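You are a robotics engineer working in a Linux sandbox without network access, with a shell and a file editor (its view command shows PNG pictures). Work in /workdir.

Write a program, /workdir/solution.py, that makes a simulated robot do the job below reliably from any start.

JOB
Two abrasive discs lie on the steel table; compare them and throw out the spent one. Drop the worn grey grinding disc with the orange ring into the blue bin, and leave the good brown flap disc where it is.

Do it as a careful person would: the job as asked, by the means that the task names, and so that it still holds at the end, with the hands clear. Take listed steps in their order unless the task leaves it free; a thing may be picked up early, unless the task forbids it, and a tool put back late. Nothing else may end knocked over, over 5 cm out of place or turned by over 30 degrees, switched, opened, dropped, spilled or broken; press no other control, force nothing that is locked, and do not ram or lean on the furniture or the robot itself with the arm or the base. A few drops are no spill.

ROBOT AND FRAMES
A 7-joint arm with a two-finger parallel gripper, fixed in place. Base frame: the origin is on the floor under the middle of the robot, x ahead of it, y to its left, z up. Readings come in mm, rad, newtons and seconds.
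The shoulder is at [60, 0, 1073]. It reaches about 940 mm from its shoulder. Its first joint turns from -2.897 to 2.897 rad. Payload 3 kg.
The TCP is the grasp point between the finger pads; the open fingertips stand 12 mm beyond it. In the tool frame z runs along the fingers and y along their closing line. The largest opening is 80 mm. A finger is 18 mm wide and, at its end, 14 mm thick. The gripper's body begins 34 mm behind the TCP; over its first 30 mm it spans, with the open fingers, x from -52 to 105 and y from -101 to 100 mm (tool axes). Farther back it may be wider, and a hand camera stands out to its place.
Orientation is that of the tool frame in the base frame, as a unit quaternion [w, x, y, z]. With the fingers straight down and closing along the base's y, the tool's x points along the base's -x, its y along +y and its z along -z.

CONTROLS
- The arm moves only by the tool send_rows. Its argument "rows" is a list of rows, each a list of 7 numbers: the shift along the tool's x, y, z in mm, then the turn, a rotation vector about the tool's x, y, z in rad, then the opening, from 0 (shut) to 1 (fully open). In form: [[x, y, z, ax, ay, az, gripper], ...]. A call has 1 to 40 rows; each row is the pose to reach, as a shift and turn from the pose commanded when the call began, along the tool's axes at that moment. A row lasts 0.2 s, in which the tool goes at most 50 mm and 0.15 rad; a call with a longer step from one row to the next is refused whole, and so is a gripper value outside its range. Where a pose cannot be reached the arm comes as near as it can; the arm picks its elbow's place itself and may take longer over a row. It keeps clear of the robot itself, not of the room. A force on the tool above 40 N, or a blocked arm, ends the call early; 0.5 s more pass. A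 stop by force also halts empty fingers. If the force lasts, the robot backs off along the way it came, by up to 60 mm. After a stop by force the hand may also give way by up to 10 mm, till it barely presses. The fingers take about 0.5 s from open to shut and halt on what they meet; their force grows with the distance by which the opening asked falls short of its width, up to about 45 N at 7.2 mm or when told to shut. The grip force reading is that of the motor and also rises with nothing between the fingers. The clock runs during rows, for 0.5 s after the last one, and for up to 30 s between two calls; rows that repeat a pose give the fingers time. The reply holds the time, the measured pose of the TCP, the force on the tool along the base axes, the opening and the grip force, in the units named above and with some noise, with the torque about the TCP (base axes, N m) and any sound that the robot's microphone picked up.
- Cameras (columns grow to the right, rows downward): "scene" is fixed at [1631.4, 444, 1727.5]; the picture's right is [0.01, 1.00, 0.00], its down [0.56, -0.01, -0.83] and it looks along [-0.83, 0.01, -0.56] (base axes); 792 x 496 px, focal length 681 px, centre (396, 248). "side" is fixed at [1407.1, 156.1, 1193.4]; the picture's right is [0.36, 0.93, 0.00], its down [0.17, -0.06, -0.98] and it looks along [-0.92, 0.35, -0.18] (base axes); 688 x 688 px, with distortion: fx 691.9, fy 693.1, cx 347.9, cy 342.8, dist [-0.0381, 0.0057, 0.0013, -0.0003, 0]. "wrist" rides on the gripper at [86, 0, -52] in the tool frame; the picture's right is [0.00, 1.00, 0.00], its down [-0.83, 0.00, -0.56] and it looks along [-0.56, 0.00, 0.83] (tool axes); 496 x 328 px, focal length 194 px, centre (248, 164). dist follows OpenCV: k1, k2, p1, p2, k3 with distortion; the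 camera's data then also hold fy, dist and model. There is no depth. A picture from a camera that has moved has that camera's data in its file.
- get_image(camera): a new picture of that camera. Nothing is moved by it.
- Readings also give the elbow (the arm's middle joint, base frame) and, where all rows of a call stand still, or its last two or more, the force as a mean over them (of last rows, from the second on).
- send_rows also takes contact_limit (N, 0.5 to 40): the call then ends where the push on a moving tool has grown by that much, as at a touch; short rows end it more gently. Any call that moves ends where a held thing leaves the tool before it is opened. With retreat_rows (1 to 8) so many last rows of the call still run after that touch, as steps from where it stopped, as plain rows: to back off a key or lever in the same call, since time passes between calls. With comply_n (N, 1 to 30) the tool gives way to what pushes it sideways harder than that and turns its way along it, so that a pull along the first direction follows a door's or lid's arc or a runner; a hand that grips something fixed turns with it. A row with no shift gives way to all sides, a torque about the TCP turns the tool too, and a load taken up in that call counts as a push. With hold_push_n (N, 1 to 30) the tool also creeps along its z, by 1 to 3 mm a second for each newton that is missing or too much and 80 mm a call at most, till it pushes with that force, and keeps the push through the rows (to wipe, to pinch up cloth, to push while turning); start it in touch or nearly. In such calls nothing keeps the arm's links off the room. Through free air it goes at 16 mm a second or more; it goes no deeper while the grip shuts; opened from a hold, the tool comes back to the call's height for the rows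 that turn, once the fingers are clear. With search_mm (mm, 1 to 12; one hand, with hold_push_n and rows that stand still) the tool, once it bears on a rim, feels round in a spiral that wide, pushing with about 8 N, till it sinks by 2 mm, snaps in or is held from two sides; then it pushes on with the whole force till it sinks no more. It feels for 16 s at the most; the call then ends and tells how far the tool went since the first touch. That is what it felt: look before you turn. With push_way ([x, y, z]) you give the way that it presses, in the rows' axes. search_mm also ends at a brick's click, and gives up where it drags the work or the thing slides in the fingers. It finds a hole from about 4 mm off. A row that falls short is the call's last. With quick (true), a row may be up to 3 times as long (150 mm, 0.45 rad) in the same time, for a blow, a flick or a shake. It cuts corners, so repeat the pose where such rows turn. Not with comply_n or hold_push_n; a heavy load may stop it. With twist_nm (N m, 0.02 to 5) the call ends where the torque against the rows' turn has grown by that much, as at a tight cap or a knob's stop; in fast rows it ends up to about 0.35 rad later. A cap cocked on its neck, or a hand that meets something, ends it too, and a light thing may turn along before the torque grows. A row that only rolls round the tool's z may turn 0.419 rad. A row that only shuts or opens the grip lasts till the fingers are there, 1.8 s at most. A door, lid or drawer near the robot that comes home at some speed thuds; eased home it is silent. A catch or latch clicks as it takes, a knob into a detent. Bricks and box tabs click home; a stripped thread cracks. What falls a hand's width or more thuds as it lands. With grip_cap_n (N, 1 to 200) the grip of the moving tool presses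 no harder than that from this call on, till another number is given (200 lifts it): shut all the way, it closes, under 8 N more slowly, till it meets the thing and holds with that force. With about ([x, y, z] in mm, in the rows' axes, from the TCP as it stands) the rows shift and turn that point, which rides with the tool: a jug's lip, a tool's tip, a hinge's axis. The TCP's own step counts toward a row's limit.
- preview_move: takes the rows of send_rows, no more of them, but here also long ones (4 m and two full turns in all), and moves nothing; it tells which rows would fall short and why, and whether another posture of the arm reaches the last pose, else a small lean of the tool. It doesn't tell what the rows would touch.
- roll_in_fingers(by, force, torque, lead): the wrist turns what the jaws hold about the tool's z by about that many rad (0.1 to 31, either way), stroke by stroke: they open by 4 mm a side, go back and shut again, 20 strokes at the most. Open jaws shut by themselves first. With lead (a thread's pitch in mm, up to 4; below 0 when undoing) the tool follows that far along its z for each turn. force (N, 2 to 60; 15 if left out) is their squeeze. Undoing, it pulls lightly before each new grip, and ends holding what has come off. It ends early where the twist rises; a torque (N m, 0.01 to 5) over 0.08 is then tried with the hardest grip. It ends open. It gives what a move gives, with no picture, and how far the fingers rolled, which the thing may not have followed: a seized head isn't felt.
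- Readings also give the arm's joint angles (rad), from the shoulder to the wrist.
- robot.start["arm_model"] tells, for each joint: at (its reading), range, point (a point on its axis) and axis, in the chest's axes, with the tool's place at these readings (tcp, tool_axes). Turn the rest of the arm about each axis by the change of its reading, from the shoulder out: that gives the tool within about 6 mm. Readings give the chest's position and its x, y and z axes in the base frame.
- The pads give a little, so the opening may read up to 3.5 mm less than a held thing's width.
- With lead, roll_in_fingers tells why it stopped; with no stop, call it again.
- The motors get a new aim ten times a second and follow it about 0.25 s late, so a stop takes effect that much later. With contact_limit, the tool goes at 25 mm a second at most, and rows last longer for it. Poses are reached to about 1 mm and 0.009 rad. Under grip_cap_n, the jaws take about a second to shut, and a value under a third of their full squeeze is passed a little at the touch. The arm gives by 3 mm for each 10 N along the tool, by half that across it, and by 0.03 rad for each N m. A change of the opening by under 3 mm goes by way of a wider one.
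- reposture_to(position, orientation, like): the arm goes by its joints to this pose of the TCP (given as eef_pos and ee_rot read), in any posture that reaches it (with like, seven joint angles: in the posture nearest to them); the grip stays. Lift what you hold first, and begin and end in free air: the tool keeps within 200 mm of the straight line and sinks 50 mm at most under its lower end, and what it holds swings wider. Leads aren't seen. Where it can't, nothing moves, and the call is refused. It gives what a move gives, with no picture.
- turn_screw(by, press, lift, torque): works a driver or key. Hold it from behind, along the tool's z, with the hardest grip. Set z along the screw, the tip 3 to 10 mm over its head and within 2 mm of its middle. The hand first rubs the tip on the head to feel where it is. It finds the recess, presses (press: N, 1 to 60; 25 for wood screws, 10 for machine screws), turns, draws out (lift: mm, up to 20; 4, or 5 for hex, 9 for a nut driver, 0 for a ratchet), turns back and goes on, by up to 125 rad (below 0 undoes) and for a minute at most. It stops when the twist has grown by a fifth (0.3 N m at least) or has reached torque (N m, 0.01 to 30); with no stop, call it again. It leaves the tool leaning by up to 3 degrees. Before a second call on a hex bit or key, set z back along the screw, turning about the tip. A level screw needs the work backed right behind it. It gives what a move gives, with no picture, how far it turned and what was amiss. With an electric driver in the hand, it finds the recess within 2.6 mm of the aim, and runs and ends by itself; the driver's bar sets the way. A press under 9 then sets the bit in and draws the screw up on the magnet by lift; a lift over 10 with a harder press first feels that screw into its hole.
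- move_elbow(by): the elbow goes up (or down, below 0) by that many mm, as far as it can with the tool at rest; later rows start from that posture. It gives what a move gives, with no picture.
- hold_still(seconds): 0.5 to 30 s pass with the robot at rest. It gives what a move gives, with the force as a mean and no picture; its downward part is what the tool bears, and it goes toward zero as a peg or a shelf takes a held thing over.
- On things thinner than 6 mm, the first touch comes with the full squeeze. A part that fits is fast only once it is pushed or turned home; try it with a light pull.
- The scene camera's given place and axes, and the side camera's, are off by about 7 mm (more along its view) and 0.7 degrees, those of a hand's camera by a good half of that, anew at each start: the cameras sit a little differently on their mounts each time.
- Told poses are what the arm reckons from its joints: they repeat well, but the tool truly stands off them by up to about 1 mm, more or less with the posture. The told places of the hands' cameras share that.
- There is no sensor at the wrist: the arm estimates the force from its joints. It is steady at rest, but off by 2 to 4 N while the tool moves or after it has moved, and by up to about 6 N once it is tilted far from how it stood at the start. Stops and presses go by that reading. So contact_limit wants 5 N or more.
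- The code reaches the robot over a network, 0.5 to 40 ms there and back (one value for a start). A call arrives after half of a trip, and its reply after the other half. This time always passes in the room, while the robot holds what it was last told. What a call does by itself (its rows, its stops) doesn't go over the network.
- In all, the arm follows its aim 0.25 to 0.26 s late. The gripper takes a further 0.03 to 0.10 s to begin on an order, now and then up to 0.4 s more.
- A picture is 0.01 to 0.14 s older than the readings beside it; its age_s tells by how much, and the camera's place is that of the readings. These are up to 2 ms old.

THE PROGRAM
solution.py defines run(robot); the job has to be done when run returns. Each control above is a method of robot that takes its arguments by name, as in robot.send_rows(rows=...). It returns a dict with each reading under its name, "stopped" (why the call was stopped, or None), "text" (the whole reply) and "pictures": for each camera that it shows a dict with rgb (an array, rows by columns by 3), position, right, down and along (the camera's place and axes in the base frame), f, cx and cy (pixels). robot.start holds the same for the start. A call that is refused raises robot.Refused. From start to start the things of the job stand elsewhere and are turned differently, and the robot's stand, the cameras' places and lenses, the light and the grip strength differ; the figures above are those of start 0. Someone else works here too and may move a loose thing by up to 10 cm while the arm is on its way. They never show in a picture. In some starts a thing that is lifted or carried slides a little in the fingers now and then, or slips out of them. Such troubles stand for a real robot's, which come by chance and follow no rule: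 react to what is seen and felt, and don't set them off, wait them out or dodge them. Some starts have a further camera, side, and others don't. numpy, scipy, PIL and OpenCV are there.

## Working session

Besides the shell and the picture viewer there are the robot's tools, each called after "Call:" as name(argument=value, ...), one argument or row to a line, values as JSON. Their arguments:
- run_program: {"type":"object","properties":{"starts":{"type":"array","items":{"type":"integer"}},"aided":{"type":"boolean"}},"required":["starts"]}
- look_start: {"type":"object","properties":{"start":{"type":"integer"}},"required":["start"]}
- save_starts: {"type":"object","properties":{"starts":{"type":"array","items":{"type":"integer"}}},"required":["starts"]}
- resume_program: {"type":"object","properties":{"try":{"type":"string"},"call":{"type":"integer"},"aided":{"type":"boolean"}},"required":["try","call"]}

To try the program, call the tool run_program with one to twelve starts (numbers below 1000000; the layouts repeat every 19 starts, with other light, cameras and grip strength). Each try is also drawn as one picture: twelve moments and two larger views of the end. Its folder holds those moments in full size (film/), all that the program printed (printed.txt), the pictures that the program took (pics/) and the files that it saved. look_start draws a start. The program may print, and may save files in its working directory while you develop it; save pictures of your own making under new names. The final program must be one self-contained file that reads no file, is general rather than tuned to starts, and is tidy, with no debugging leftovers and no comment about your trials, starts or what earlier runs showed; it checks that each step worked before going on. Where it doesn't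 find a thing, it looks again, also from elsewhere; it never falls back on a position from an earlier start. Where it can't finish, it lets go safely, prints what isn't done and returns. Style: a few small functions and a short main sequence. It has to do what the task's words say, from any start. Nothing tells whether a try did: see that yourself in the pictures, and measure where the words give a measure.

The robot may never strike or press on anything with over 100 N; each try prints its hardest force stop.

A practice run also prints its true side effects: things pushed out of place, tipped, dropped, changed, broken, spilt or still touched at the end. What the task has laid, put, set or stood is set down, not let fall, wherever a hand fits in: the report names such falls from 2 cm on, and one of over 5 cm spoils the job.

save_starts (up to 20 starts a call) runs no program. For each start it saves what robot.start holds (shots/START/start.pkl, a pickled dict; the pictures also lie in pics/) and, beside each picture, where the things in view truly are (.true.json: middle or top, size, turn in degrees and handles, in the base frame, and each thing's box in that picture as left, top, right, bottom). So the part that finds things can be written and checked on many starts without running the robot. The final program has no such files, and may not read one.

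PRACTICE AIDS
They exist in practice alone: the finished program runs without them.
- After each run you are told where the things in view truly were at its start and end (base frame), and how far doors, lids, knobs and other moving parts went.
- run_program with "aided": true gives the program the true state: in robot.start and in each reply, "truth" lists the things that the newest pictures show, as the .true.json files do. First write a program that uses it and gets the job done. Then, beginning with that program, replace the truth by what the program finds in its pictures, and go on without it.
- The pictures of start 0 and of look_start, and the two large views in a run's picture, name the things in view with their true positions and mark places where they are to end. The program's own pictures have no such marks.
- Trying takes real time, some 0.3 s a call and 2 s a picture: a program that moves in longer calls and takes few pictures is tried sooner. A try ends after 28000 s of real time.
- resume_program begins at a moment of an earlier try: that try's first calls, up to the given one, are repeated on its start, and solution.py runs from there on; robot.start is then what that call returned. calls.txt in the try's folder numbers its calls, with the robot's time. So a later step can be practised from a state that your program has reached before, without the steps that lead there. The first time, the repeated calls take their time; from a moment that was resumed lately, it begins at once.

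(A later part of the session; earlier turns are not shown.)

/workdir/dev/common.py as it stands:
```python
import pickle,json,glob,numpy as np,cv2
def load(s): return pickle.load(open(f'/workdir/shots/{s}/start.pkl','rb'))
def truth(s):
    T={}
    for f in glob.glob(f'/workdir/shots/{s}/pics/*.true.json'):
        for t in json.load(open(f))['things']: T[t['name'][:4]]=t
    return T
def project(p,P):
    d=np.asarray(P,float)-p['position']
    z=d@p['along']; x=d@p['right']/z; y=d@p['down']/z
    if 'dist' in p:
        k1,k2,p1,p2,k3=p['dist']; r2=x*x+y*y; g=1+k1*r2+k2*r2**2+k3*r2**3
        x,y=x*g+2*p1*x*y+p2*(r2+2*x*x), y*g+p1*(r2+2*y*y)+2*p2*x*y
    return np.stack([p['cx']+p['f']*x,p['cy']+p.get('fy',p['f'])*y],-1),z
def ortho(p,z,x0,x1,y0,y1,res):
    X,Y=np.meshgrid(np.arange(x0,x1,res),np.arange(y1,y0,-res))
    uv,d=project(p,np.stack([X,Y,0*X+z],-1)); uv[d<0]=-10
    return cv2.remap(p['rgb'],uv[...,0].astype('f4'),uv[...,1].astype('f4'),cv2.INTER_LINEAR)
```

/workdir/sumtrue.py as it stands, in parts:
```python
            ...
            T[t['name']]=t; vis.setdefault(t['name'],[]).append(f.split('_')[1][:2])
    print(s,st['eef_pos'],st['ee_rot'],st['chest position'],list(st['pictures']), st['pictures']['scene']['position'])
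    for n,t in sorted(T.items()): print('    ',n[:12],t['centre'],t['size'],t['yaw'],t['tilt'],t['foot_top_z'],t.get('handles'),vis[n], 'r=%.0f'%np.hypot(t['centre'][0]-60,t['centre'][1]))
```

View /tmp/o.png

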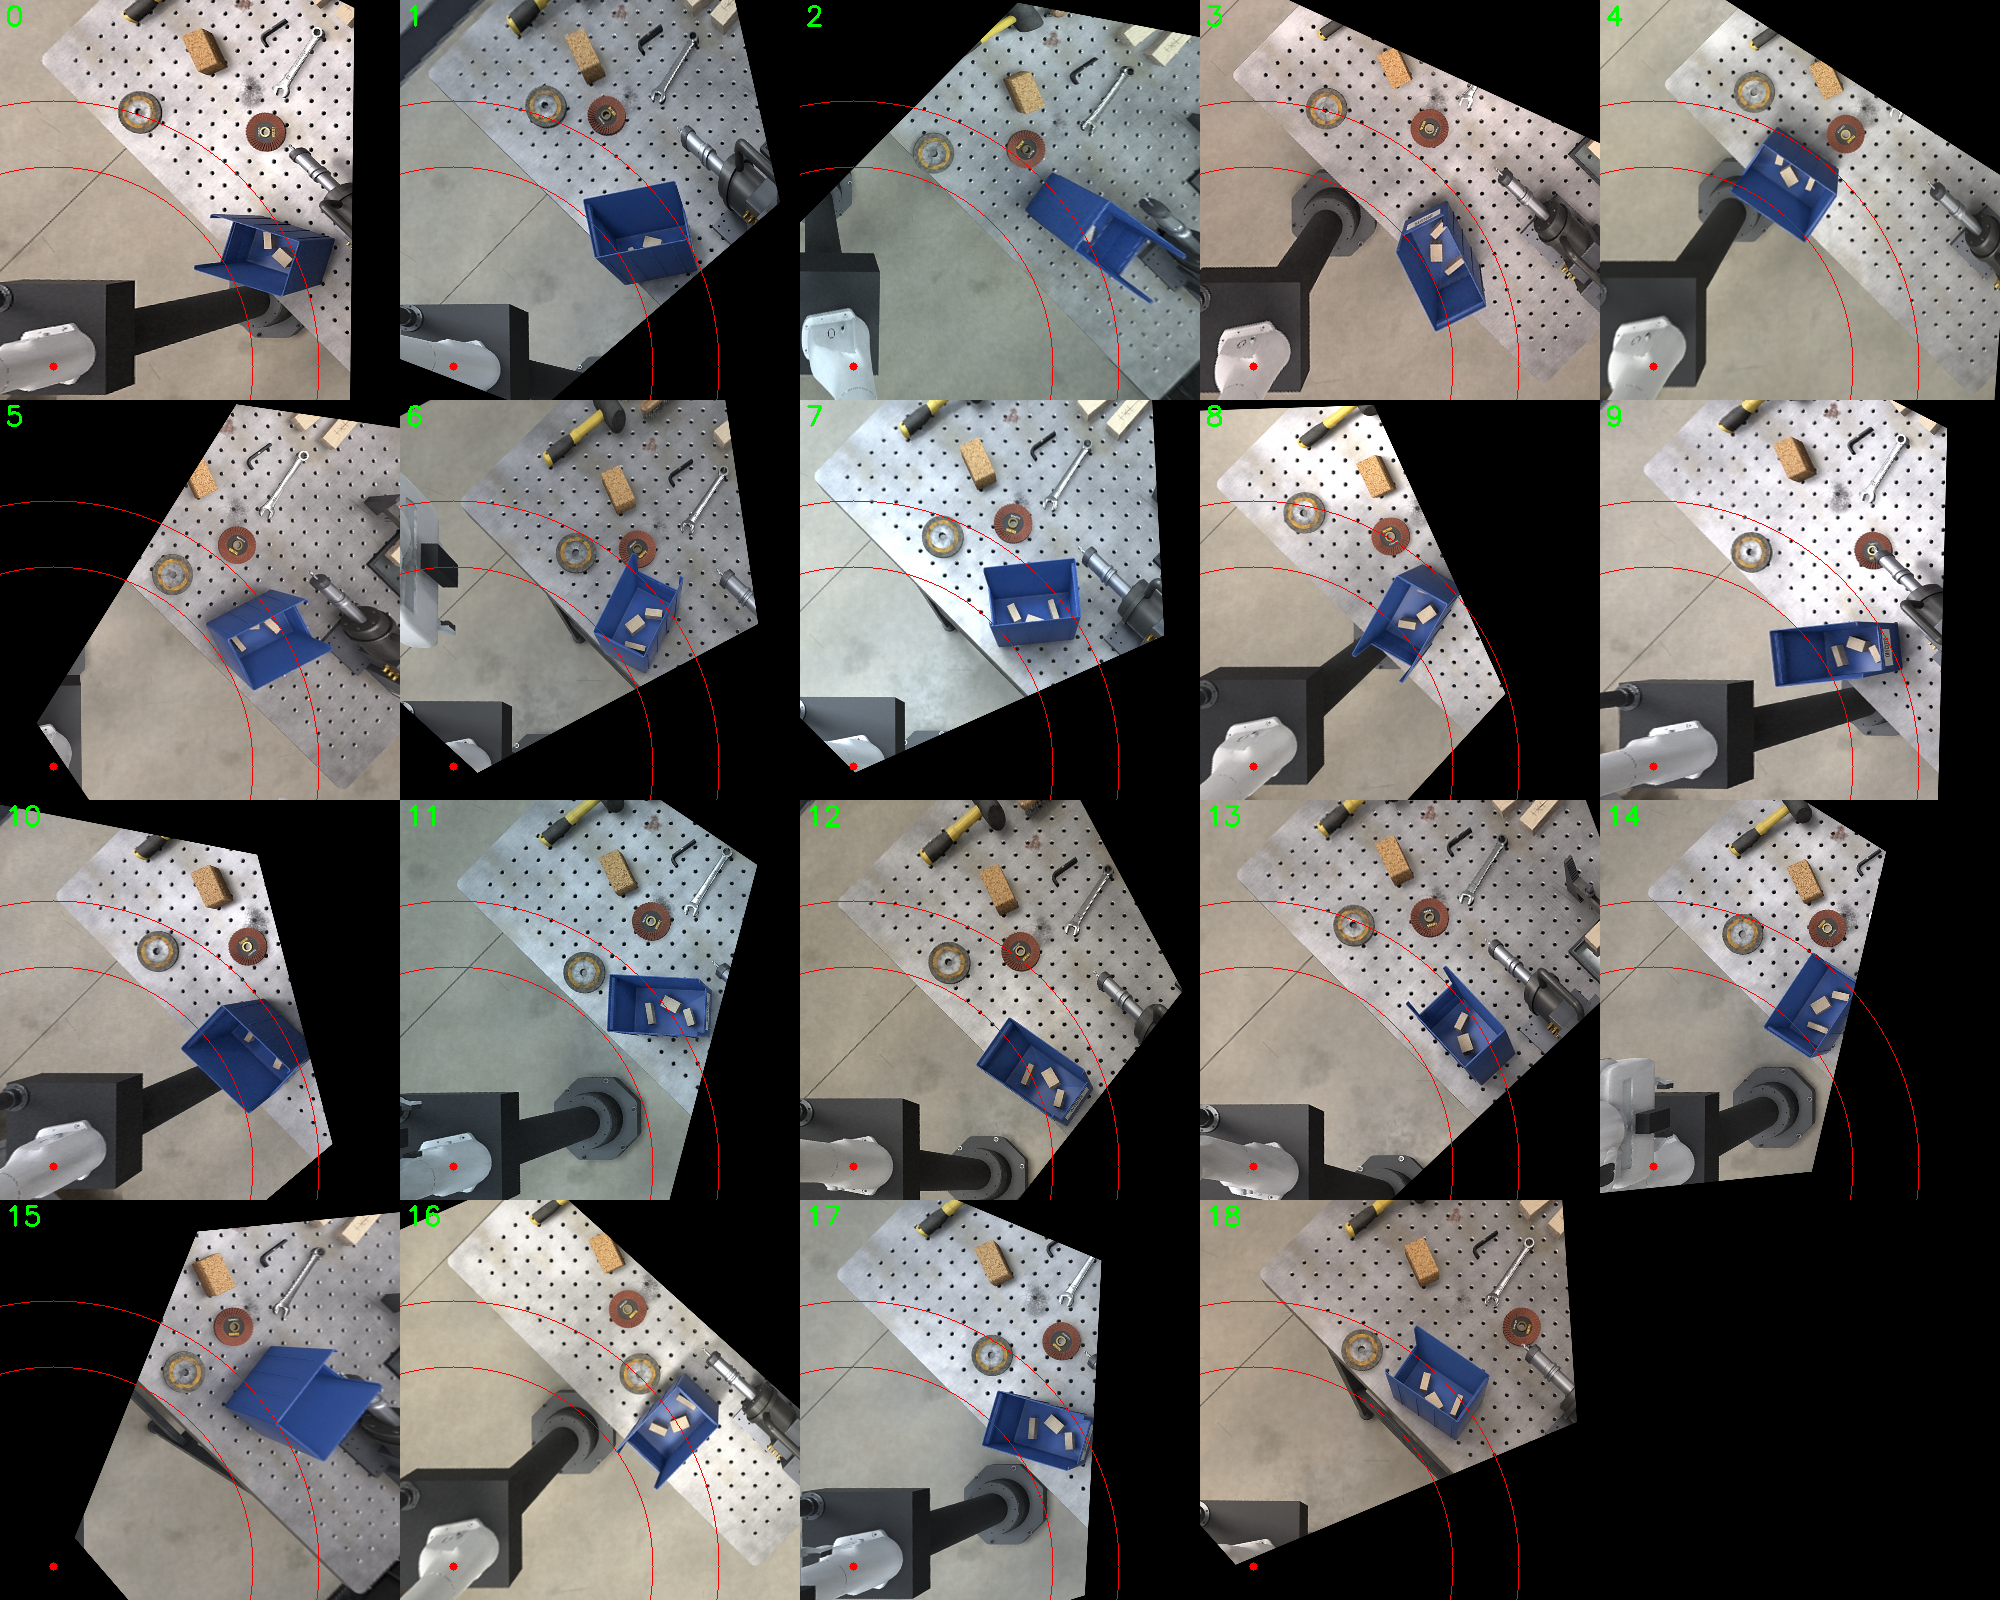

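```bash
cd /workdir; cat > dev/kin.py <<'E'
import numpy as np
from scipy.spatial.transform import Rotation as Rot
class Arm:
    def __init__(s,st):
        m=st['arm_model']; s.at=np.array(m['at']); s.rng=np.array(m['range']); s.p=np.array(m['point'])+st['chest position']
        s.a=np.array(m['axis']); s.a/=np.linalg.norm(s.a,axis=1)[:,None]
        s.tcp=np.array(m['tcp'])+st['chest position']; s.R=Rot.from_matrix(np.array(m['tool_axes']).T).as_matrix()
    def fk(s,q):
        R=np.eye(3);t=np.zeros(3);P=[];A=[]
        Rs=Rot.from_rotvec(s.a*(q-s.at)[:,None]).as_matrix()
        for p,a,Ri in zip(s.p,s.a,Rs):
            P.append(R@p+t);A.append(R@a)
            t=t+R@(p-Ri@p);R=R@Ri
        return R@s.tcp+t,R@s.R,np.array(P),np.array(A)
    def ik(s,pos,R,q,m=0.05,it=60):
        q=np.array(q,float)
        for i in range(it):
            p,Rc,P,A=s.fk(q)
            e=np.r_[(pos-p)/300,Rot.from_matrix(R@Rc.T).as_rotvec()]
            if np.linalg.norm(e)<1e-3: return q
            J=np.vstack([np.cross(A,p-P).T/300,A.T])
            d=J.T@np.linalg.solve(J@J.T+1e-3*np.eye(6),e)
            d*=min(1,0.4/abs(d).max())
            q=np.clip(q+d,s.rng[:,0]+m,s.rng[:,1]-m)
        return None
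E
python3 - <<'E'
import sys; sys.path.insert(0,'dev')
from common import *; from kin import *
np.set_printoptions(precision=2,suppress=True,linewidth=160)
arm=Arm(load(0))
for s in (4,9):
    st=load(s); p,R,_,_=arm.fk(np.array(st['arm_model']['at'])); print(p,st['eef_pos'],R.round(3).tolist())
rng=np.random.default_rng(0)
n=np.array([1,1,0])/2**.5; t=np.array([-1,1,0])/2**.5; up=np.array([0,0,1.])
for lat in (50,250,400):
  for side in (1,-1):
    pos=np.array([60,0,803])+n*580+t*lat
    x=t*side; z=n; R=np.c_[x,np.cross(z,x),z]
    sols=[]
    for k in range(250):
        q=arm.ik(pos,R,rng.uniform(arm.rng[:,0],arm.rng[:,1]))
        if q is not None and abs(q[2])<1.9 and q[1]>0: sols.append(q)
    print('lat',lat,'cam side',side,len(sols))
    sols.sort(key=lambda q:(np.sign(q[4]),q[2]))
    for q in sols[::max(1,len(sols)//10)]: print('   ',q,arm.fk(q)[2][3].round(),arm.fk(q)[2][4].round())
E
```

```text
[  -3.35  406.17 1187.22] [-3.5, 406.1, 1187.1] [[-1.0, 0.0, 0.001], [0.0, 1.0, -0.0], [-0.001, -0.0, -1.0]]
[ 527.73  180.21 1234.85] [527.9, 180.1, 1235.0] [[-1.0, -0.0, 0.0], [-0.0, 1.0, -0.0], [-0.0, -0.0, -1.0]]
lat 50 cam side 1 31
    [ 2.39  1.68 -1.05  2.24 -2.38  0.8  -0.46] [-116.  265.  998.] [233. 355. 843.]
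    [ 2.29  1.5  -1.01  2.27 -2.42  0.92 -0.6 ] [ -96.  286. 1051.] [237. 350. 853.]
    [ 2.16  1.3  -0.94  2.29 -2.48  1.06 -0.76] [ -60.  302. 1109.] [243. 344. 864.]
    [ 1.95  1.06 -0.81  2.33 -2.59  1.22 -0.97] [   3.  304. 1177.] [253. 334. 875.]
    [ 1.65  0.84 -0.59  2.35 -2.73  1.36 -1.19] [  85.  285. 1232.] [266. 322. 885.]
    [-0.09  1.02  0.77  2.37  2.81  1.41 -2.19] [ 364.   30. 1188.] [325. 263. 874.]
    [-0.09  1.02  0.77  2.37  2.81  1.41 -2.19] [ 364.   30. 1188.] [325. 263. 874.]
    [-0.34  1.28  0.91  2.34  2.65  1.29 -2.44] [ 381.  -45. 1114.] [336. 251. 860.]
    [-0.43  1.41  0.96  2.32  2.58  1.21 -2.55] [ 378.  -73. 1075.] [340. 247. 852.]
    [-0.6   1.68  1.01  2.29  2.47  1.05 -2.76] [ 355. -117.  996.] [346. 241. 836.]
    [-0.6   1.68  1.01  2.29  2.47  1.05 -2.76] [ 355. -117.  996.] [346. 241. 836.]
lat 50 cam side -1 19
    [ 1.76  0.91 -0.68  2.34 -2.68  1.32  2.03] [  55.  294. 1215.] [261. 327. 882.]
    [ 1.75  0.9  -0.66  2.35 -2.69  1.32  2.02] [  60.  293. 1218.] [262. 326. 883.]
    [ 1.69  0.87 -0.62  2.35 -2.71  1.35  1.97] [  75.  288. 1226.] [264. 324. 884.]
    [ 1.51  0.78 -0.48  2.36 -2.79  1.4   1.86] [ 116.  272. 1246.] [271. 317. 887.]
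    [-0.09  1.02  0.77  2.37  2.81  1.41  0.95] [ 364.   30. 1188.] [325. 263. 874.]
    [-0.09  1.02  0.77  2.37  2.81  1.41  0.95] [ 364.   30. 1188.] [325. 263. 874.]
    [-0.09  1.02  0.77  2.37  2.81  1.41  0.95] [ 364.   30. 1188.] [325. 263. 874.]
    [-0.09  1.02  0.77  2.37  2.81  1.41  0.95] [ 364.   30. 1188.] [325. 263. 874.]
    [-0.09  1.02  0.77  2.37  2.81  1.41  0.95] [ 364.   30. 1188.] [325. 263. 874.]
    [-0.14  1.06  0.8   2.36  2.78  1.4   0.91] [ 369.   17. 1178.] [327. 261. 872.]
    [-0.22  1.14  0.85  2.35  2.73  1.36  0.83] [ 376.   -6. 1156.] [330. 257. 868.]
    [-0.29  1.22  0.88  2.35  2.69  1.32  0.76] [ 380.  -27. 1134.] [333. 254. 864.]
    [-0.29  1.22  0.89  2.35  2.68  1.32  0.76] [ 380.  -28. 1133.] [334. 254. 864.]
    [-0.54  1.58  1.    2.31  2.51  1.11  0.46] [ 366. -103. 1026.] [344. 243. 842.]
    [-0.54  1.58  1.    2.3   2.51  1.11  0.46] [ 366. -103. 1025.] [344. 243. 842.]
    [-0.6   1.68  1.01  2.29  2.47  1.05  0.38] [ 355. -117.  996.] [346. 241. 836.]
    [-0.6   1.68  1.01  2.29  2.47  1.05  0.38] [ 355. -117.  996.] [346. 241. 836.]
    [-0.6   1.68  1.01  2.29  2.47  1.05  0.38] [ 355. -117.  996.] [346. 241. 836.]
    [-0.6   1.68  1.01  2.29  2.47  1.05  0.38] [ 355. -117.  996.] [346. 241. 836.]
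lat 250 cam side 1 52
    [ 2.58  1.68 -1.18  1.99 -2.02  0.4  -0.89] [-163.  230. 1008.] [108. 480. 872.]
    [ 2.5   1.48 -1.09  2.02 -2.07  0.57 -1.02] [-150.  250. 1064.] [114. 473. 878.]
    [ 1.95  0.89 -0.56  2.11 -2.33  1.12 -1.43] [  -8.  286. 1216.] [138. 449. 890.]
    [ 1.31  0.76  0.04  2.16 -2.58  1.4  -1.71] [ 127.  269. 1246.] [156. 432. 890.]
    [ 0.91  0.82  0.4   2.19 -2.75  1.52 -1.91] [ 208.  242. 1234.] [168. 420. 886.]
    [ 0.8   0.86  0.5   2.19 -2.81  1.55 -1.97] [ 232.  232. 1226.] [171. 416. 884.]
    [ 0.8   0.86  0.5   2.19 -2.81  1.55 -1.97] [ 232.  232. 1226.] [171. 416. 884.]
    [ 0.07  1.53  1.01  2.19  2.81  1.55 -2.66] [ 372.   92. 1043.] [202. 385. 843.]
    [ 0.07  1.53  1.01  2.19  2.81  1.55 -2.66] [ 372.   92. 1043.] [202. 385. 843.]
    [-0.02  1.68  1.05  2.18  2.7   1.49 -2.79] [371.  66. 998.] [205. 382. 834.]
    [-0.02  1.68  1.05  2.18  2.7   1.49 -2.79] [371.  66. 998.] [205. 382. 834.]
lat 250 cam side -1 50
    [ 2.41  1.32 -1.    2.05 -2.11  0.7   2.03] [-130.  264. 1107.] [119. 468. 882.]
    [ 1.52  0.77 -0.16  2.15 -2.5   1.32  1.52] [  86.  277. 1244.] [150. 437. 891.]
    [ 0.79  0.86  0.5   2.19 -2.81  1.55  1.17] [ 232.  232. 1226.] [171. 416. 884.]
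    [ 0.79  0.86  0.5   2.19 -2.81  1.55  1.17] [ 232.  232. 1226.] [171. 416. 884.]
    [ 0.79  0.86  0.5   2.19 -2.81  1.55  1.17] [ 232.  232. 1226.] [171. 416. 884.]
    [0.07 1.53 1.01 2.19 2.81 1.55 0.48] [ 372.   92. 1043.] [202. 385. 843.]
    [0.07 1.53 1.01 2.19 2.81 1.55 0.48] [ 372.   92. 1043.] [202. 385. 843.]
    [0.07 1.53 1.01 2.19 2.81 1.55 0.48] [ 372.   92. 1043.] [202. 385. 843.]
    [0.01 1.63 1.03 2.18 2.73 1.51 0.39] [ 372.   74. 1012.] [204. 383. 837.]
    [-0.02  1.68  1.05  2.18  2.7   1.49  0.36] [371.  66. 998.] [205. 382. 834.]
lat 400 cam side 1 32
    [ 2.58  1.68 -1.25  1.75 -1.41  0.29 -1.56] [-161.  233. 1014.] [ 40. 547. 891.]
    [ 2.47  1.43 -1.07  1.75 -1.66  0.52 -1.55] [-144.  255. 1077.] [ 39. 548. 891.]
    [ 2.01  0.99 -0.48  1.79 -2.07  1.02 -1.71] [ -35.  292. 1184.] [ 50. 538. 890.]
    [ 1.82  0.93 -0.27  1.81 -2.18  1.15 -1.78] [   7.  297. 1199.] [ 54. 534. 889.]
    [ 1.62  0.9  -0.05  1.83 -2.29  1.26 -1.85] [  50.  299. 1205.] [ 58. 529. 888.]
    [ 1.28  0.93  0.31  1.86 -2.47  1.42 -2.  ] [ 122.  295. 1200.] [ 67. 521. 883.]
    [ 1.06  1.    0.53  1.88 -2.62  1.52 -2.11] [ 172.  287. 1183.] [ 73. 514. 879.]
    [ 1.    1.04  0.6   1.88 -2.67  1.55 -2.16] [ 188.  283. 1175.] [ 75. 512. 876.]
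    [ 0.9   1.1   0.69  1.89 -2.75  1.58 -2.22] [ 211.  276. 1161.] [ 79. 509. 873.]
    [ 0.89  1.11  0.7   1.89 -2.76  1.59 -2.23] [ 214.  275. 1158.] [ 79. 508. 873.]
    [ 0.84  1.14  0.75  1.89 -2.81  1.61 -2.27] [ 226.  271. 1149.] [ 81. 506. 870.]
lat 400 cam side -1 29
    [ 2.58  1.68 -1.25  1.75 -1.41  0.29  1.58] [-161.  233. 1014.] [ 40. 547. 891.]
    [ 2.1   1.04 -0.59  1.78 -2.01  0.95  1.47] [ -57.  288. 1173.] [ 47. 540. 891.]
    [ 2.04  1.01 -0.51  1.79 -2.05  1.    1.44] [ -42.  291. 1181.] [ 49. 539. 890.]
    [ 1.9   0.95 -0.36  1.8  -2.13  1.1   1.39] [ -11.  295. 1194.] [ 52. 536. 890.]
    [ 1.85  0.94 -0.31  1.81 -2.16  1.13  1.38] [  -1.  296. 1197.] [ 53. 534. 889.]
    [ 1.79  0.92 -0.23  1.81 -2.2   1.17  1.35] [  14.  297. 1201.] [ 54. 533. 889.]
    [ 1.65  0.9  -0.08  1.83 -2.27  1.24  1.3 ] [  44.  298. 1205.] [ 58. 530. 888.]
    [ 1.37  0.91  0.21  1.85 -2.42  1.38  1.19] [ 102.  297. 1203.] [ 64. 523. 885.]
    [ 1.29  0.93  0.29  1.86 -2.47  1.42  1.15] [ 119.  295. 1200.] [ 66. 521. 883.]
    [ 1.17  0.96  0.42  1.87 -2.55  1.47  1.09] [ 148.  291. 1192.] [ 70. 518. 881.]
    [ 0.92  1.09  0.67  1.89 -2.74  1.58  0.93] [ 207.  277. 1163.] [ 78. 509. 874.]
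    [ 0.84  1.14  0.75  1.89 -2.81  1.61  0.87] [ 226.  271. 1149.] [ 81. 506. 870.]
    [ 0.84  1.14  0.75  1.89 -2.81  1.61  0.87] [ 226.  271. 1149.] [ 81. 506. 870.]
    [ 0.84  1.14  0.75  1.89 -2.81  1.61  0.87] [ 226.  271. 1149.] [ 81. 506. 870.]
    [ 0.84  1.14  0.75  1.89 -2.81  1.61  0.87] [ 226.  271. 1149.] [ 81. 506. 870.]
```

```bash
cd /workdir; python3 - <<'E'
import sys; sys.path.insert(0,'dev')
from common import *
st=load(0)
im=np.hstack([ortho(st['pictures'][c],800,0,700,350,1050,1)[:,:,::-1] for c in ('scene','wrist')]).copy()
for k in range(0,1400,100):
    cv2.line(im,(k,0),(k,700),(0,255,0),1); cv2.putText(im,str(k%700),(k+2,12),0,0.4,(0,0,255),1)
for k in range(50,700,100):
    cv2.line(im,(0,k),(1400,k),(0,255,0),1); cv2.putText(im,str(1050-k),(2,k-2),0,0.4,(0,0,255),1)
cv2.imwrite('/tmp/o.png',im)
E
```

```text
(no output)
```

View /tmp/o.png

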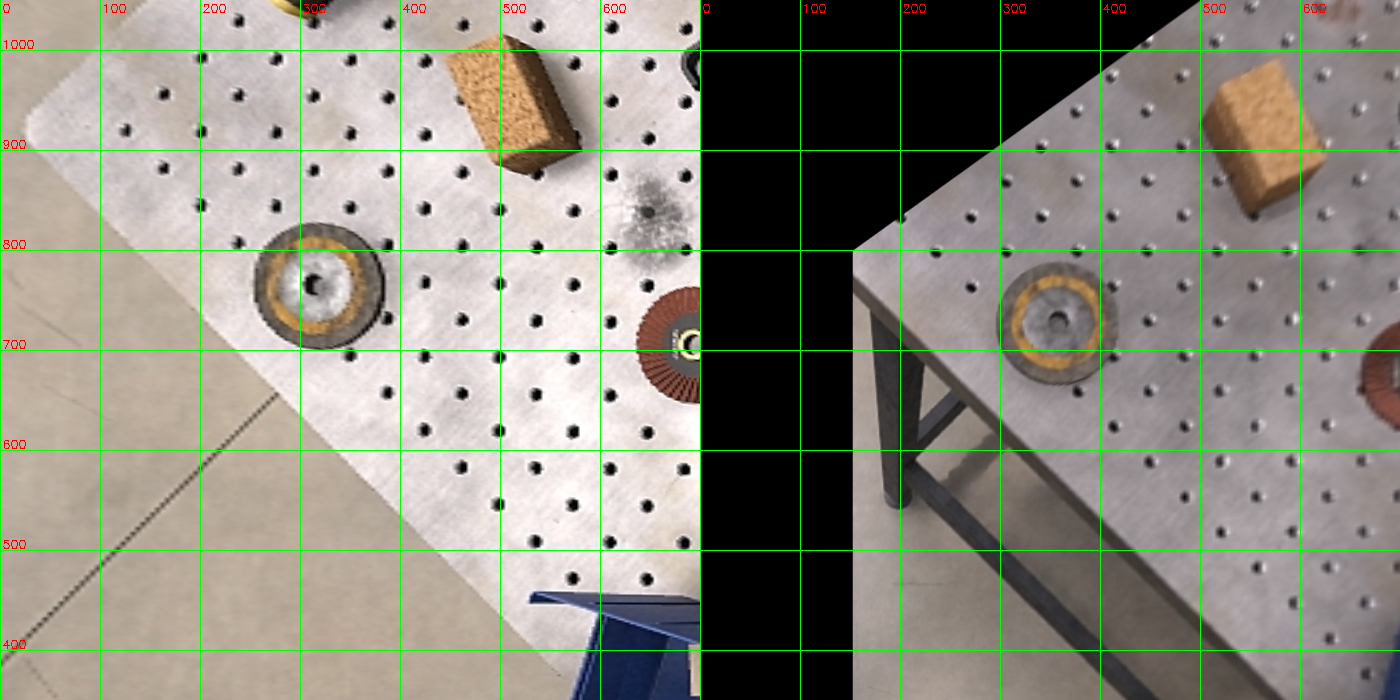

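```bash
cd /workdir; cat > dev/expbase.py <<'E'
import numpy as np
from scipy.spatial.transform import Rotation as Rot
np.set_printoptions(precision=2,suppress=True,linewidth=160)
UP=np.array([0,0,1.])
def frame(z,x):
    z=np.array(z,float);z/=np.linalg.norm(z);x=np.array(x,float);x-=z*(x@z);x/=np.linalg.norm(x)
    return np.c_[x,np.cross(z,x),z]
def quat(R):
    q=Rot.from_matrix(R).as_quat();return [float(q[3]),*map(float,q[:3])]
class B:
    def __init__(s,robot):
        s.r=robot;s.up(robot.start,'start');s.g=s.last['grip_width']/80
    def up(s,r,tag=''):
        s.last=r;s.p=np.array(r['eef_pos']);w,x,y,z=r['ee_rot'];s.R=Rot.from_quat([x,y,z,w]).as_matrix();s.q=np.array(r['joint angles'])
        print(tag,'t',r['time_s'],'p',s.p,'z',s.R[:,2],'F',r['force'],'M',r['moment'],'w',r['grip_width'],r['finger_force'],'q',s.q,'stop',r['stopped'],list(r.get('pictures',{})))
        for t in r.get('truth') or []:
            if isinstance(t,dict) and t['name'].startswith('worn'): print('     truth',t['centre'],t['yaw'],t['tilt'])
        return r
    def rows(s,p,R=None,g=None,step=30,turn=0.1):
        R=s.R if R is None else R
        if g is not None:s.g=g
        d=s.R.T@(np.array(p)-s.p);w=Rot.from_matrix(s.R.T@R).as_rotvec()
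        n=int(max(1,np.ceil(np.linalg.norm(d)/step),np.ceil(np.linalg.norm(w)/turn)))
        return [[*map(float,d*k/n),*map(float,w*k/n),s.g] for k in range(1,n+1)]
    def go(s,p,R=None,g=None,step=30,turn=0.1,tag='go',**kw):
        return s.up(s.r.send_rows(rows=s.rows(p,R,g,step,turn),**kw),tag)
    def grip(s,g):
        s.g=g;return s.up(s.r.send_rows(rows=[[0,0,0,0,0,0,g]]*2),'grip')
    def pic(s,c='wrist'): return s.up(s.r.get_image(camera=c),'pic')
E
cat dev/expbase.py > solution.py; cat >> solution.py <<'E'
def run(robot):
    b=B(robot)
    print(robot.start.get('truth'))
    c=np.array([354,733,809.]);n=np.array([.712,.702,0]);t=np.array([-.702,.712,0])
    R=frame(-UP,-n)
    r=b.go(c-n*60+UP*160,R); print(r['text']); b.pic()
    b.go(c+UP*70,R,g=0.3); b.pic()
    b.go(c+UP*22,R)
    b.up(robot.hold_still(seconds=0.5),'still')
    r=b.go(c+UP*4,R,step=2,contact_limit=6,tag='touch');print(r['text'])
    b.up(robot.hold_still(seconds=0.5),'still');b.pic()
    r=b.go(b.p-n*86,step=6,hold_push_n=10,tag='drag');print(r['text']);b.pic();b.pic('side');b.pic('scene')
    b.go(b.p+UP*60,g=0.3);b.pic()
    b.go(b.p+UP*100-n*40,g=1);b.pic()
    e=c-n*86; e[2]=803
    Rp=frame(n,-t)
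    print(robot.preview_move(rows=b.rows(e-n*140+UP*60,Rp))['text'])
    r=robot.reposture_to(position=list(e-n*140+UP*60),orientation=quat(Rp),like=[1.6,0.8,-0.2,2.15,-2.45,1.3,1.5]);b.up(r,'repost');print(r['text'])
    b.pic();b.pic('scene');b.pic('side')
    b.go(e-n*110,Rp,g=0.6);b.pic();b.pic('scene');b.pic('side')
E
```

```text
(no output)
```

Call:
run_program(
  starts=[0],
  aided=true,
)

```text
start 0: the program crashed; ended at 3 s after 2 calls; force stops 0; side effects: none; picture: runs/002_start0/film.png
truly, at the start (base frame, mm): worn grinding disc middle [354.0, 733.0, 805.0], turned 15.0 degrees; offcut bin middle [788.0, 335.0, 862.0], turned -107.0 degrees; four-and-a-half-inch coarse flap disc middle [716.0, 680.0, 803.0], turned -91.0 degrees
truly, at the end (base frame, mm): worn grinding disc middle [354.0, 733.0, 805.0], turned 15.0 degrees; offcut bin middle [788.0, 335.0, 862.0], turned -107.0 degrees; four-and-a-half-inch coarse flap disc middle [716.0, 680.0, 803.0], turned -91.0 degrees; sanding block middle [552.0, 905.0, 815.0], turned -65.0 degrees
start t 0.0 p [ 282.   395.4 1162.1] z [ 0.  0. -1.] F [0.0, 0.0, 0.0] M [0.0, 0.0, 0.0] w 80.0 0.0 q [ 1.03 -0.34  0.02  2.19  0.01  1.28  1.05] stop None ['scene', 'wrist', 'side']
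     truth [354.0, 733.0, 805.0] 15.0 0
[{'name': 'worn grinding disc', 'centre': [354.0, 733.0, 805.0], 'size': [122.0, 124.0, 10.0], 'yaw': 15.0, 'tilt': 0, 'foot_top_z': [800.0, 809.0]}, {'name': 'offcut bin', 'centre': [788.0, 335.0, 862.0], 'size': [150.0, 235.0, 125.0], 'yaw': -107.0, 'tilt': 0, 'foot_top_z': [800.0, 925.0], 'handles': [[678.0, 369.0, 865.0]]}, {'name': 'four-and-a-half-inch coarse flap disc', 'centre': [716.0, 680.0, 803.0], 'size': [112.0, 114.0, 7.0], 'yaw': -91.0, 'tilt': 0, 'foot_top_z': [800.0, 807.0]}]
go t 3.0 p [311.6 690.8 969.2] z [-0.   -0.01 -1.  ] F [1.3, -1.3, -0.6] M [0.07, 0.05, 0.05] w 80.0 0.2 q [ 1.11  0.7   0.15  1.31 -0.11  1.15  0.5 ] stop None []
     truth [354.0, 733.0, 805.0] 15.0 0
time_s: 3.0
eef_pos: [311.6, 690.8, 969.2]
ee_rot: [-0.002, -0.379, 0.925, -0.003]
force: [1.3, -1.3, -0.6]
moment: [0.07, 0.05, 0.05]
grip_width: 80.0
finger_force: 0.2
joint angles: [1.114, 0.698, 0.152, 1.312, -0.108, 1.145, 0.497]
elbow: [165.9, 244.1, 1263.0]
joints allow a turn about the tool's z of: [1.745, -4.363]
chest position: [0.1, 0.1, 1073.0]
chest axes: [[1.0, 0.0, -0.0001], [0.0, 1.0, 0.0], [0.0001, 0.0, 1.0]]
Traceback (most recent call last):
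  File "solution.py", line 35, in run
    r=b.go(c-n*60+UP*160,R); print(r['text']); b.pic()
                                               ~~~~~^^
  File "solution.py", line 29, in pic
    def pic(s,c='wrist'): return s.up(s.r.get_image(camera=c),'pic')
                                 ~~~~^^^^^^^^^^^^^^^^^^^^^^^^^^^^^^^
  File "solution.py", line 14, in up
    s.last=r;s.p=np.array(r['eef_pos']);w,x,y,z=r['ee_rot'];s.R=Rot.from_quat([x,y,z,w]).as_matrix();s.q=np.array(r['joint angles'])
                          ~^^^^^^^^^^^
KeyError: 'eef_pos'
```

```bash
cd /workdir; python3 - <<'E'
for f in ('dev/expbase.py','solution.py'):
    s=open(f).read()
    s=s.replace("    def pic(s,c='wrist'): return s.up(s.r.get_image(camera=c),'pic')","""    def pic(s,c='wrist'):
        r=s.r.get_image(camera=c)
        print('pic',c,[(t['centre'],t['yaw'],t['tilt']) for t in r.get('truth') or [] if t['name'].startswith('worn')])
        return r""").replace("""        for t in r.get('truth') or []:
            if isinstance(t,dict) and t['name'].startswith('worn'): print('     truth',t['centre'],t['yaw'],t['tilt'])
""","")
    s=s.replace("print(r['text']); b.pic()\n    b.go(c+UP*70","r=b.pic();print(r.keys(),r['text'])\n    b.go(c+UP*70")
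    open(f,'w').write(s)
E
```

```text
(no output)
```

Call:
run_program(
  starts=[0],
  aided=true,
)

```text
start 0: the program ran to its end; ended at 21 s after 26 calls; force stops 0; side effects: none; picture: runs/003_start0/film.png
truly, at the start (base frame, mm): worn grinding disc middle [354.0, 733.0, 805.0], turned 15.0 degrees; offcut bin middle [788.0, 335.0, 862.0], turned -107.0 degrees; four-and-a-half-inch coarse flap disc middle [716.0, 680.0, 803.0], turned -91.0 degrees
truly, at the end (base frame, mm): worn grinding disc middle [294.0, 673.0, 805.0], turned 13.0 degrees; offcut bin middle [788.0, 335.0, 862.0], turned -107.0 degrees; four-and-a-half-inch coarse flap disc middle [716.0, 680.0, 803.0], turned -91.0 degrees
]
stopped in row 8: the force on the tool changed by as much as was asked; the commanded pose now lies on the row's line, as far along as the tool got
still t 9.5 p [354.6 733.3 822.3] z [ 0.    0.01 -1.  ] F [0.6, -0.6, -0.5] M [0.07, -0.01, -0.06] w 23.8 0.1 q [ 1.12  1.14  0.13  0.9  -0.13  1.09  0.46] stop None []
pic wrist [([354.0, 733.0, 805.0], 15.0, 0)]
drag t 13.1 p [294.  674.3 822.1] z [ 0.01  0.01 -1.  ] F [2.7, -1.3, 11.4] M [0.03, 0.13, 0.05] w 23.8 0.1 q [ 1.13  0.82  0.14  1.5  -0.14  0.81  0.54] stop None []
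time_s: 13.1
eef_pos: [294.0, 674.3, 822.1]
ee_rot: [0.006, -0.379, 0.925, 0.002]
force: [2.7, -1.3, 11.4]
moment: [0.03, 0.13, 0.05]
grip_width: 23.8
finger_force: 0.1
joint angles: [1.126, 0.822, 0.138, 1.504, -0.143, 0.815, 0.539]
elbow: [172.9, 263.7, 1227.9]
joints allow a turn about the tool's z of: [1.92, -4.538]
chest position: [-0.1, -0.2, 1073.0]
chest axes: [[1.0, 0.0, 0.0001], [0.0, 1.0, 0.0003], [-0.0001, -0.0003, 1.0]]
pic wrist [([294.0, 674.0, 805.0], 13.0, 0)]
pic side [([294.0, 674.0, 805.0], 13.0, 0)]
pic scene [([294.0, 674.0, 805.0], 13.0, 0)]
go t 14.4 p [293.2 672.4 874.9] z [ 0.    0.01 -1.  ] F [-0.5, -1.1, -1.5] M [0.24, 0.17, -0.06] w 23.8 0.0 q [ 1.11  0.73  0.15  1.52 -0.13  0.9   0.53] stop None []
pic wrist [([294.0, 673.0, 805.0], 13.0, 0)]
go t 15.8 p [265.3 644.3 974.2] z [ 0.  0. -1.] F [0.5, -2.2, -1.6] M [0.3, -0.02, 0.0] w 80.0 0.1 q [ 1.1   0.48  0.19  1.66 -0.1   1.01  0.55] stop None []
pic wrist [([294.0, 673.0, 805.0], 13.0, 0)]
every row is in reach
repost t 19.6 p [193.3 574.6 863.1] z [0.71 0.7  0.  ] F [0.1, -1.9, 0.5] M [0.19, 0.1, 0.09] w 80.0 0.1 q [ 1.65  0.56 -0.07  2.32 -2.3   1.36  1.4 ] stop None []
time_s: 19.6
eef_pos: [193.3, 574.6, 863.1]
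ee_rot: [0.652, -0.652, 0.272, -0.275]
force: [0.1, -1.9, 0.5]
moment: [0.19, 0.1, 0.09]
grip_width: 80.0
finger_force: 0.1
joint angles: [1.653, 0.559, -0.073, 2.316, -2.304, 1.361, 1.395]
elbow: [47.0, 237.1, 1296.9]
chest position: [-0.0, 0.1, 1073.0]
chest axes: [[1.0, 0.0, 0.0], [0.0, 1.0, 0.0], [0.0, 0.0, 1.0]]
pic wrist [([294.0, 673.0, 805.0], 13.0, 0)]
pic scene [([294.0, 673.0, 805.0], 13.0, 0)]
pic side [([294.0, 673.0, 805.0], 13.0, 0)]
go t 20.9 p [214.1 595.6 802.7] z [ 0.71  0.7  -0.  ] F [0.2, -1.7, -0.3] M [0.2, -0.03, 0.27] w 48.0 0.0 q [ 1.63  0.76 -0.09  2.16 -2.33  1.37  1.46] stop None []
pic wrist [([294.0, 673.0, 805.0], 13.0, 0)]
pic scene [([294.0, 673.0, 805.0], 13.0, 0)]
pic side [([294.0, 673.0, 805.0], 13.0, 0)]
```

```bash
cd /workdir; head -40 runs/003_start0/printed.txt; ls runs/003_start0 runs/003_start0/pics runs/003_start0/film; cat > dev/mont.py <<'E'
import sys,glob,cv2,numpy as np,os
def mont(files,out,cols=4,w=496,h=328):
    ims=[]
    for f in files:
        im=cv2.imread(f); s=min(w/im.shape[1],h/im.shape[0]); im=cv2.resize(im,None,fx=s,fy=s,interpolation=cv2.INTER_AREA if s<1 else cv2.INTER_CUBIC)
        c=np.zeros((h,w,3),'u1'); c[:im.shape[0],:im.shape[1]]=im[:h,:w]
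        cv2.putText(c,'/'.join(f.split('/')[-3::2]),(5,18),0,0.55,(0,255,0),2); ims.append(c)
    while len(ims)%cols: ims.append(ims[0]*0)
    cv2.imwrite(out,np.vstack([np.hstack(ims[i:i+cols]) for i in range(0,len(ims),cols)]))
if __name__=='__main__':
    mont(sys.argv[2:],'/tmp/m.png',int(sys.argv[1]))
E
python3 dev/mont.py 4 runs/003_start0/pics/*.png
```

```text
start t 0.0 p [ 282.   395.4 1162.1] z [ 0.  0. -1.] F [0.0, 0.0, 0.0] M [0.0, 0.0, 0.0] w 80.0 0.0 q [ 1.03 -0.34  0.02  2.19  0.01  1.28  1.05] stop None ['scene', 'wrist', 'side']
[{'name': 'worn grinding disc', 'centre': [354.0, 733.0, 805.0], 'size': [122.0, 124.0, 10.0], 'yaw': 15.0, 'tilt': 0, 'foot_top_z': [800.0, 809.0]}, {'name': 'offcut bin', 'centre': [788.0, 335.0, 862.0], 'size': [150.0, 235.0, 125.0], 'yaw': -107.0, 'tilt': 0, 'foot_top_z': [800.0, 925.0], 'handles': [[678.0, 369.0, 865.0]]}, {'name': 'four-and-a-half-inch coarse flap disc', 'centre': [716.0, 680.0, 803.0], 'size': [112.0, 114.0, 7.0], 'yaw': -91.0, 'tilt': 0, 'foot_top_z': [800.0, 807.0]}]
go t 3.0 p [310.4 691.2 969.4] z [-0.  0. -1.] F [1.4, -1.2, -0.9] M [0.09, 0.04, 0.06] w 80.0 0.2 q [ 1.11  0.69  0.15  1.32 -0.1   1.13  0.5 ] stop None []
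pic wrist [([354.0, 733.0, 805.0], 15.0, 0)]
dict_keys(['stopped', 'text', 'taken', 'truth', 'pictures']) taken
go t 4.3 p [354.4 732.2 879.1] z [-0. -0. -1.] F [-0.2, -1.5, -0.2] M [0.29, -0.09, -0.07] w 23.8 0.1 q [ 1.12  1.06  0.13  0.9  -0.12  1.19  0.45] stop None []
pic wrist [([354.0, 733.0, 805.0], 15.0, 0)]
go t 5.3 p [354.4 733.3 831.1] z [ 0. -0. -1.] F [0.3, -1.8, -0.4] M [0.34, -0.08, -0.04] w 23.8 0.0 q [ 1.13  1.14  0.13  0.89 -0.13  1.12  0.46] stop None []
still t 6.4 p [354.5 732.9 830.3] z [ 0. -0. -1.] F [0.7, -2.3, -0.7] M [0.36, -0.09, -0.1] w 23.8 0.0 q [ 1.13  1.14  0.13  0.89 -0.13  1.12  0.46] stop None []
touch t 8.5 p [354.6 733.3 822.2] z [ 0.    0.01 -1.  ] F [0.3, -1.1, -0.2] M [0.15, -0.01, -0.05] w 23.8 0.0 q [ 1.12  1.14  0.13  0.9  -0.13  1.1   0.46] stop stopped in row 8: the force on the tool changed by as much as was asked; the commanded pose now lies on the row's line, as far along as the tool got []
time_s: 8.5
eef_pos: [354.6, 733.3, 822.2]
ee_rot: [0.002, -0.379, 0.925, 0.002]
force: [0.3, -1.1, -0.2]
moment: [0.15, -0.01, -0.05]
grip_width: 23.8
finger_force: 0.0
joint angles: [1.124, 1.143, 0.126, 0.902, -0.131, 1.096, 0.457]
elbow: [190.1, 294.0, 1129.3]
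joints allow a turn about the tool's z of: [1.745, -4.189]
chest position: [-0.0, 0.1, 1073.0]
chest axes: [[1.0, 0.0, 0.0], [0.0, 1.0, 0.0], [0.0, 0.0, 1.0]]
stopped in row 8: the force on the tool changed by as much as was asked; the commanded pose now lies on the row's line, as far along as the tool got
still t 9.5 p [354.6 733.3 822.3] z [ 0.    0.01 -1.  ] F [0.6, -0.6, -0.5] M [0.07, -0.01, -0.06] w 23.8 0.1 q [ 1.12  1.14  0.13  0.9  -0.13  1.09  0.46] stop None []
pic wrist [([354.0, 733.0, 805.0], 15.0, 0)]
drag t 13.1 p [294.  674.3 822.1] z [ 0.01  0.01 -1.  ] F [2.7, -1.3, 11.4] M [0.03, 0.13, 0.05] w 23.8 0.1 q [ 1.13  0.82  0.14  1.5  -0.14  0.81  0.54] stop None []
time_s: 13.1
eef_pos: [294.0, 674.3, 822.1]
ee_rot: [0.006, -0.379, 0.925, 0.002]
force: [2.7, -1.3, 11.4]
moment: [0.03, 0.13, 0.05]
grip_width: 23.8
finger_force: 0.1
joint angles: [1.126, 0.822, 0.138, 1.504, -0.143, 0.815, 0.539]
elbow: [172.9, 263.7, 1227.9]
joints allow a turn about the tool's z of: [1.92, -4.538]
chest position: [-0.1, -0.2, 1073.0]
chest axes: [[1.0, 0.0, 0.0001], [0.0, 1.0, 0.0003], [-0.0001, -0.0003, 1.0]]
pic wrist [([294.0, 674.0, 805.0], 13.0, 0)]
pic side [([294.0, 674.0, 805.0], 13.0, 0)]
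runs/003_start0:
calls.txt
film
film.png
pics
printed.txt
solution.py

runs/003_start0/film:
00_0s.png
01_5s.png
02_5s.png
03_13s.png
04_13s.png
05_13s.png
06_20s.png
07_20s.png
08_20s.png
09_21s.png
10_21s.png
11_21s.png

runs/003_start0/pics:
000_scene.json
000_scene.png
000_side.json
000_side.png
000_wrist.json
000_wrist.png
002_wrist.json
002_wrist.png
004_wrist.json
004_wrist.png
010_wrist.json
010_wrist.png
013_wrist.json
013_wrist.png
014_side.json
014_side.png
015_scene.json
015_scene.png
017_wrist.json
017_wrist.png
019_wrist.json
019_wrist.png
023_wrist.json
023_wrist.png
024_scene.json
024_scene.png
025_side.json
025_side.png
027_wrist.json
027_wrist.png
028_scene.json
028_scene.png
029_side.json
029_side.png
```

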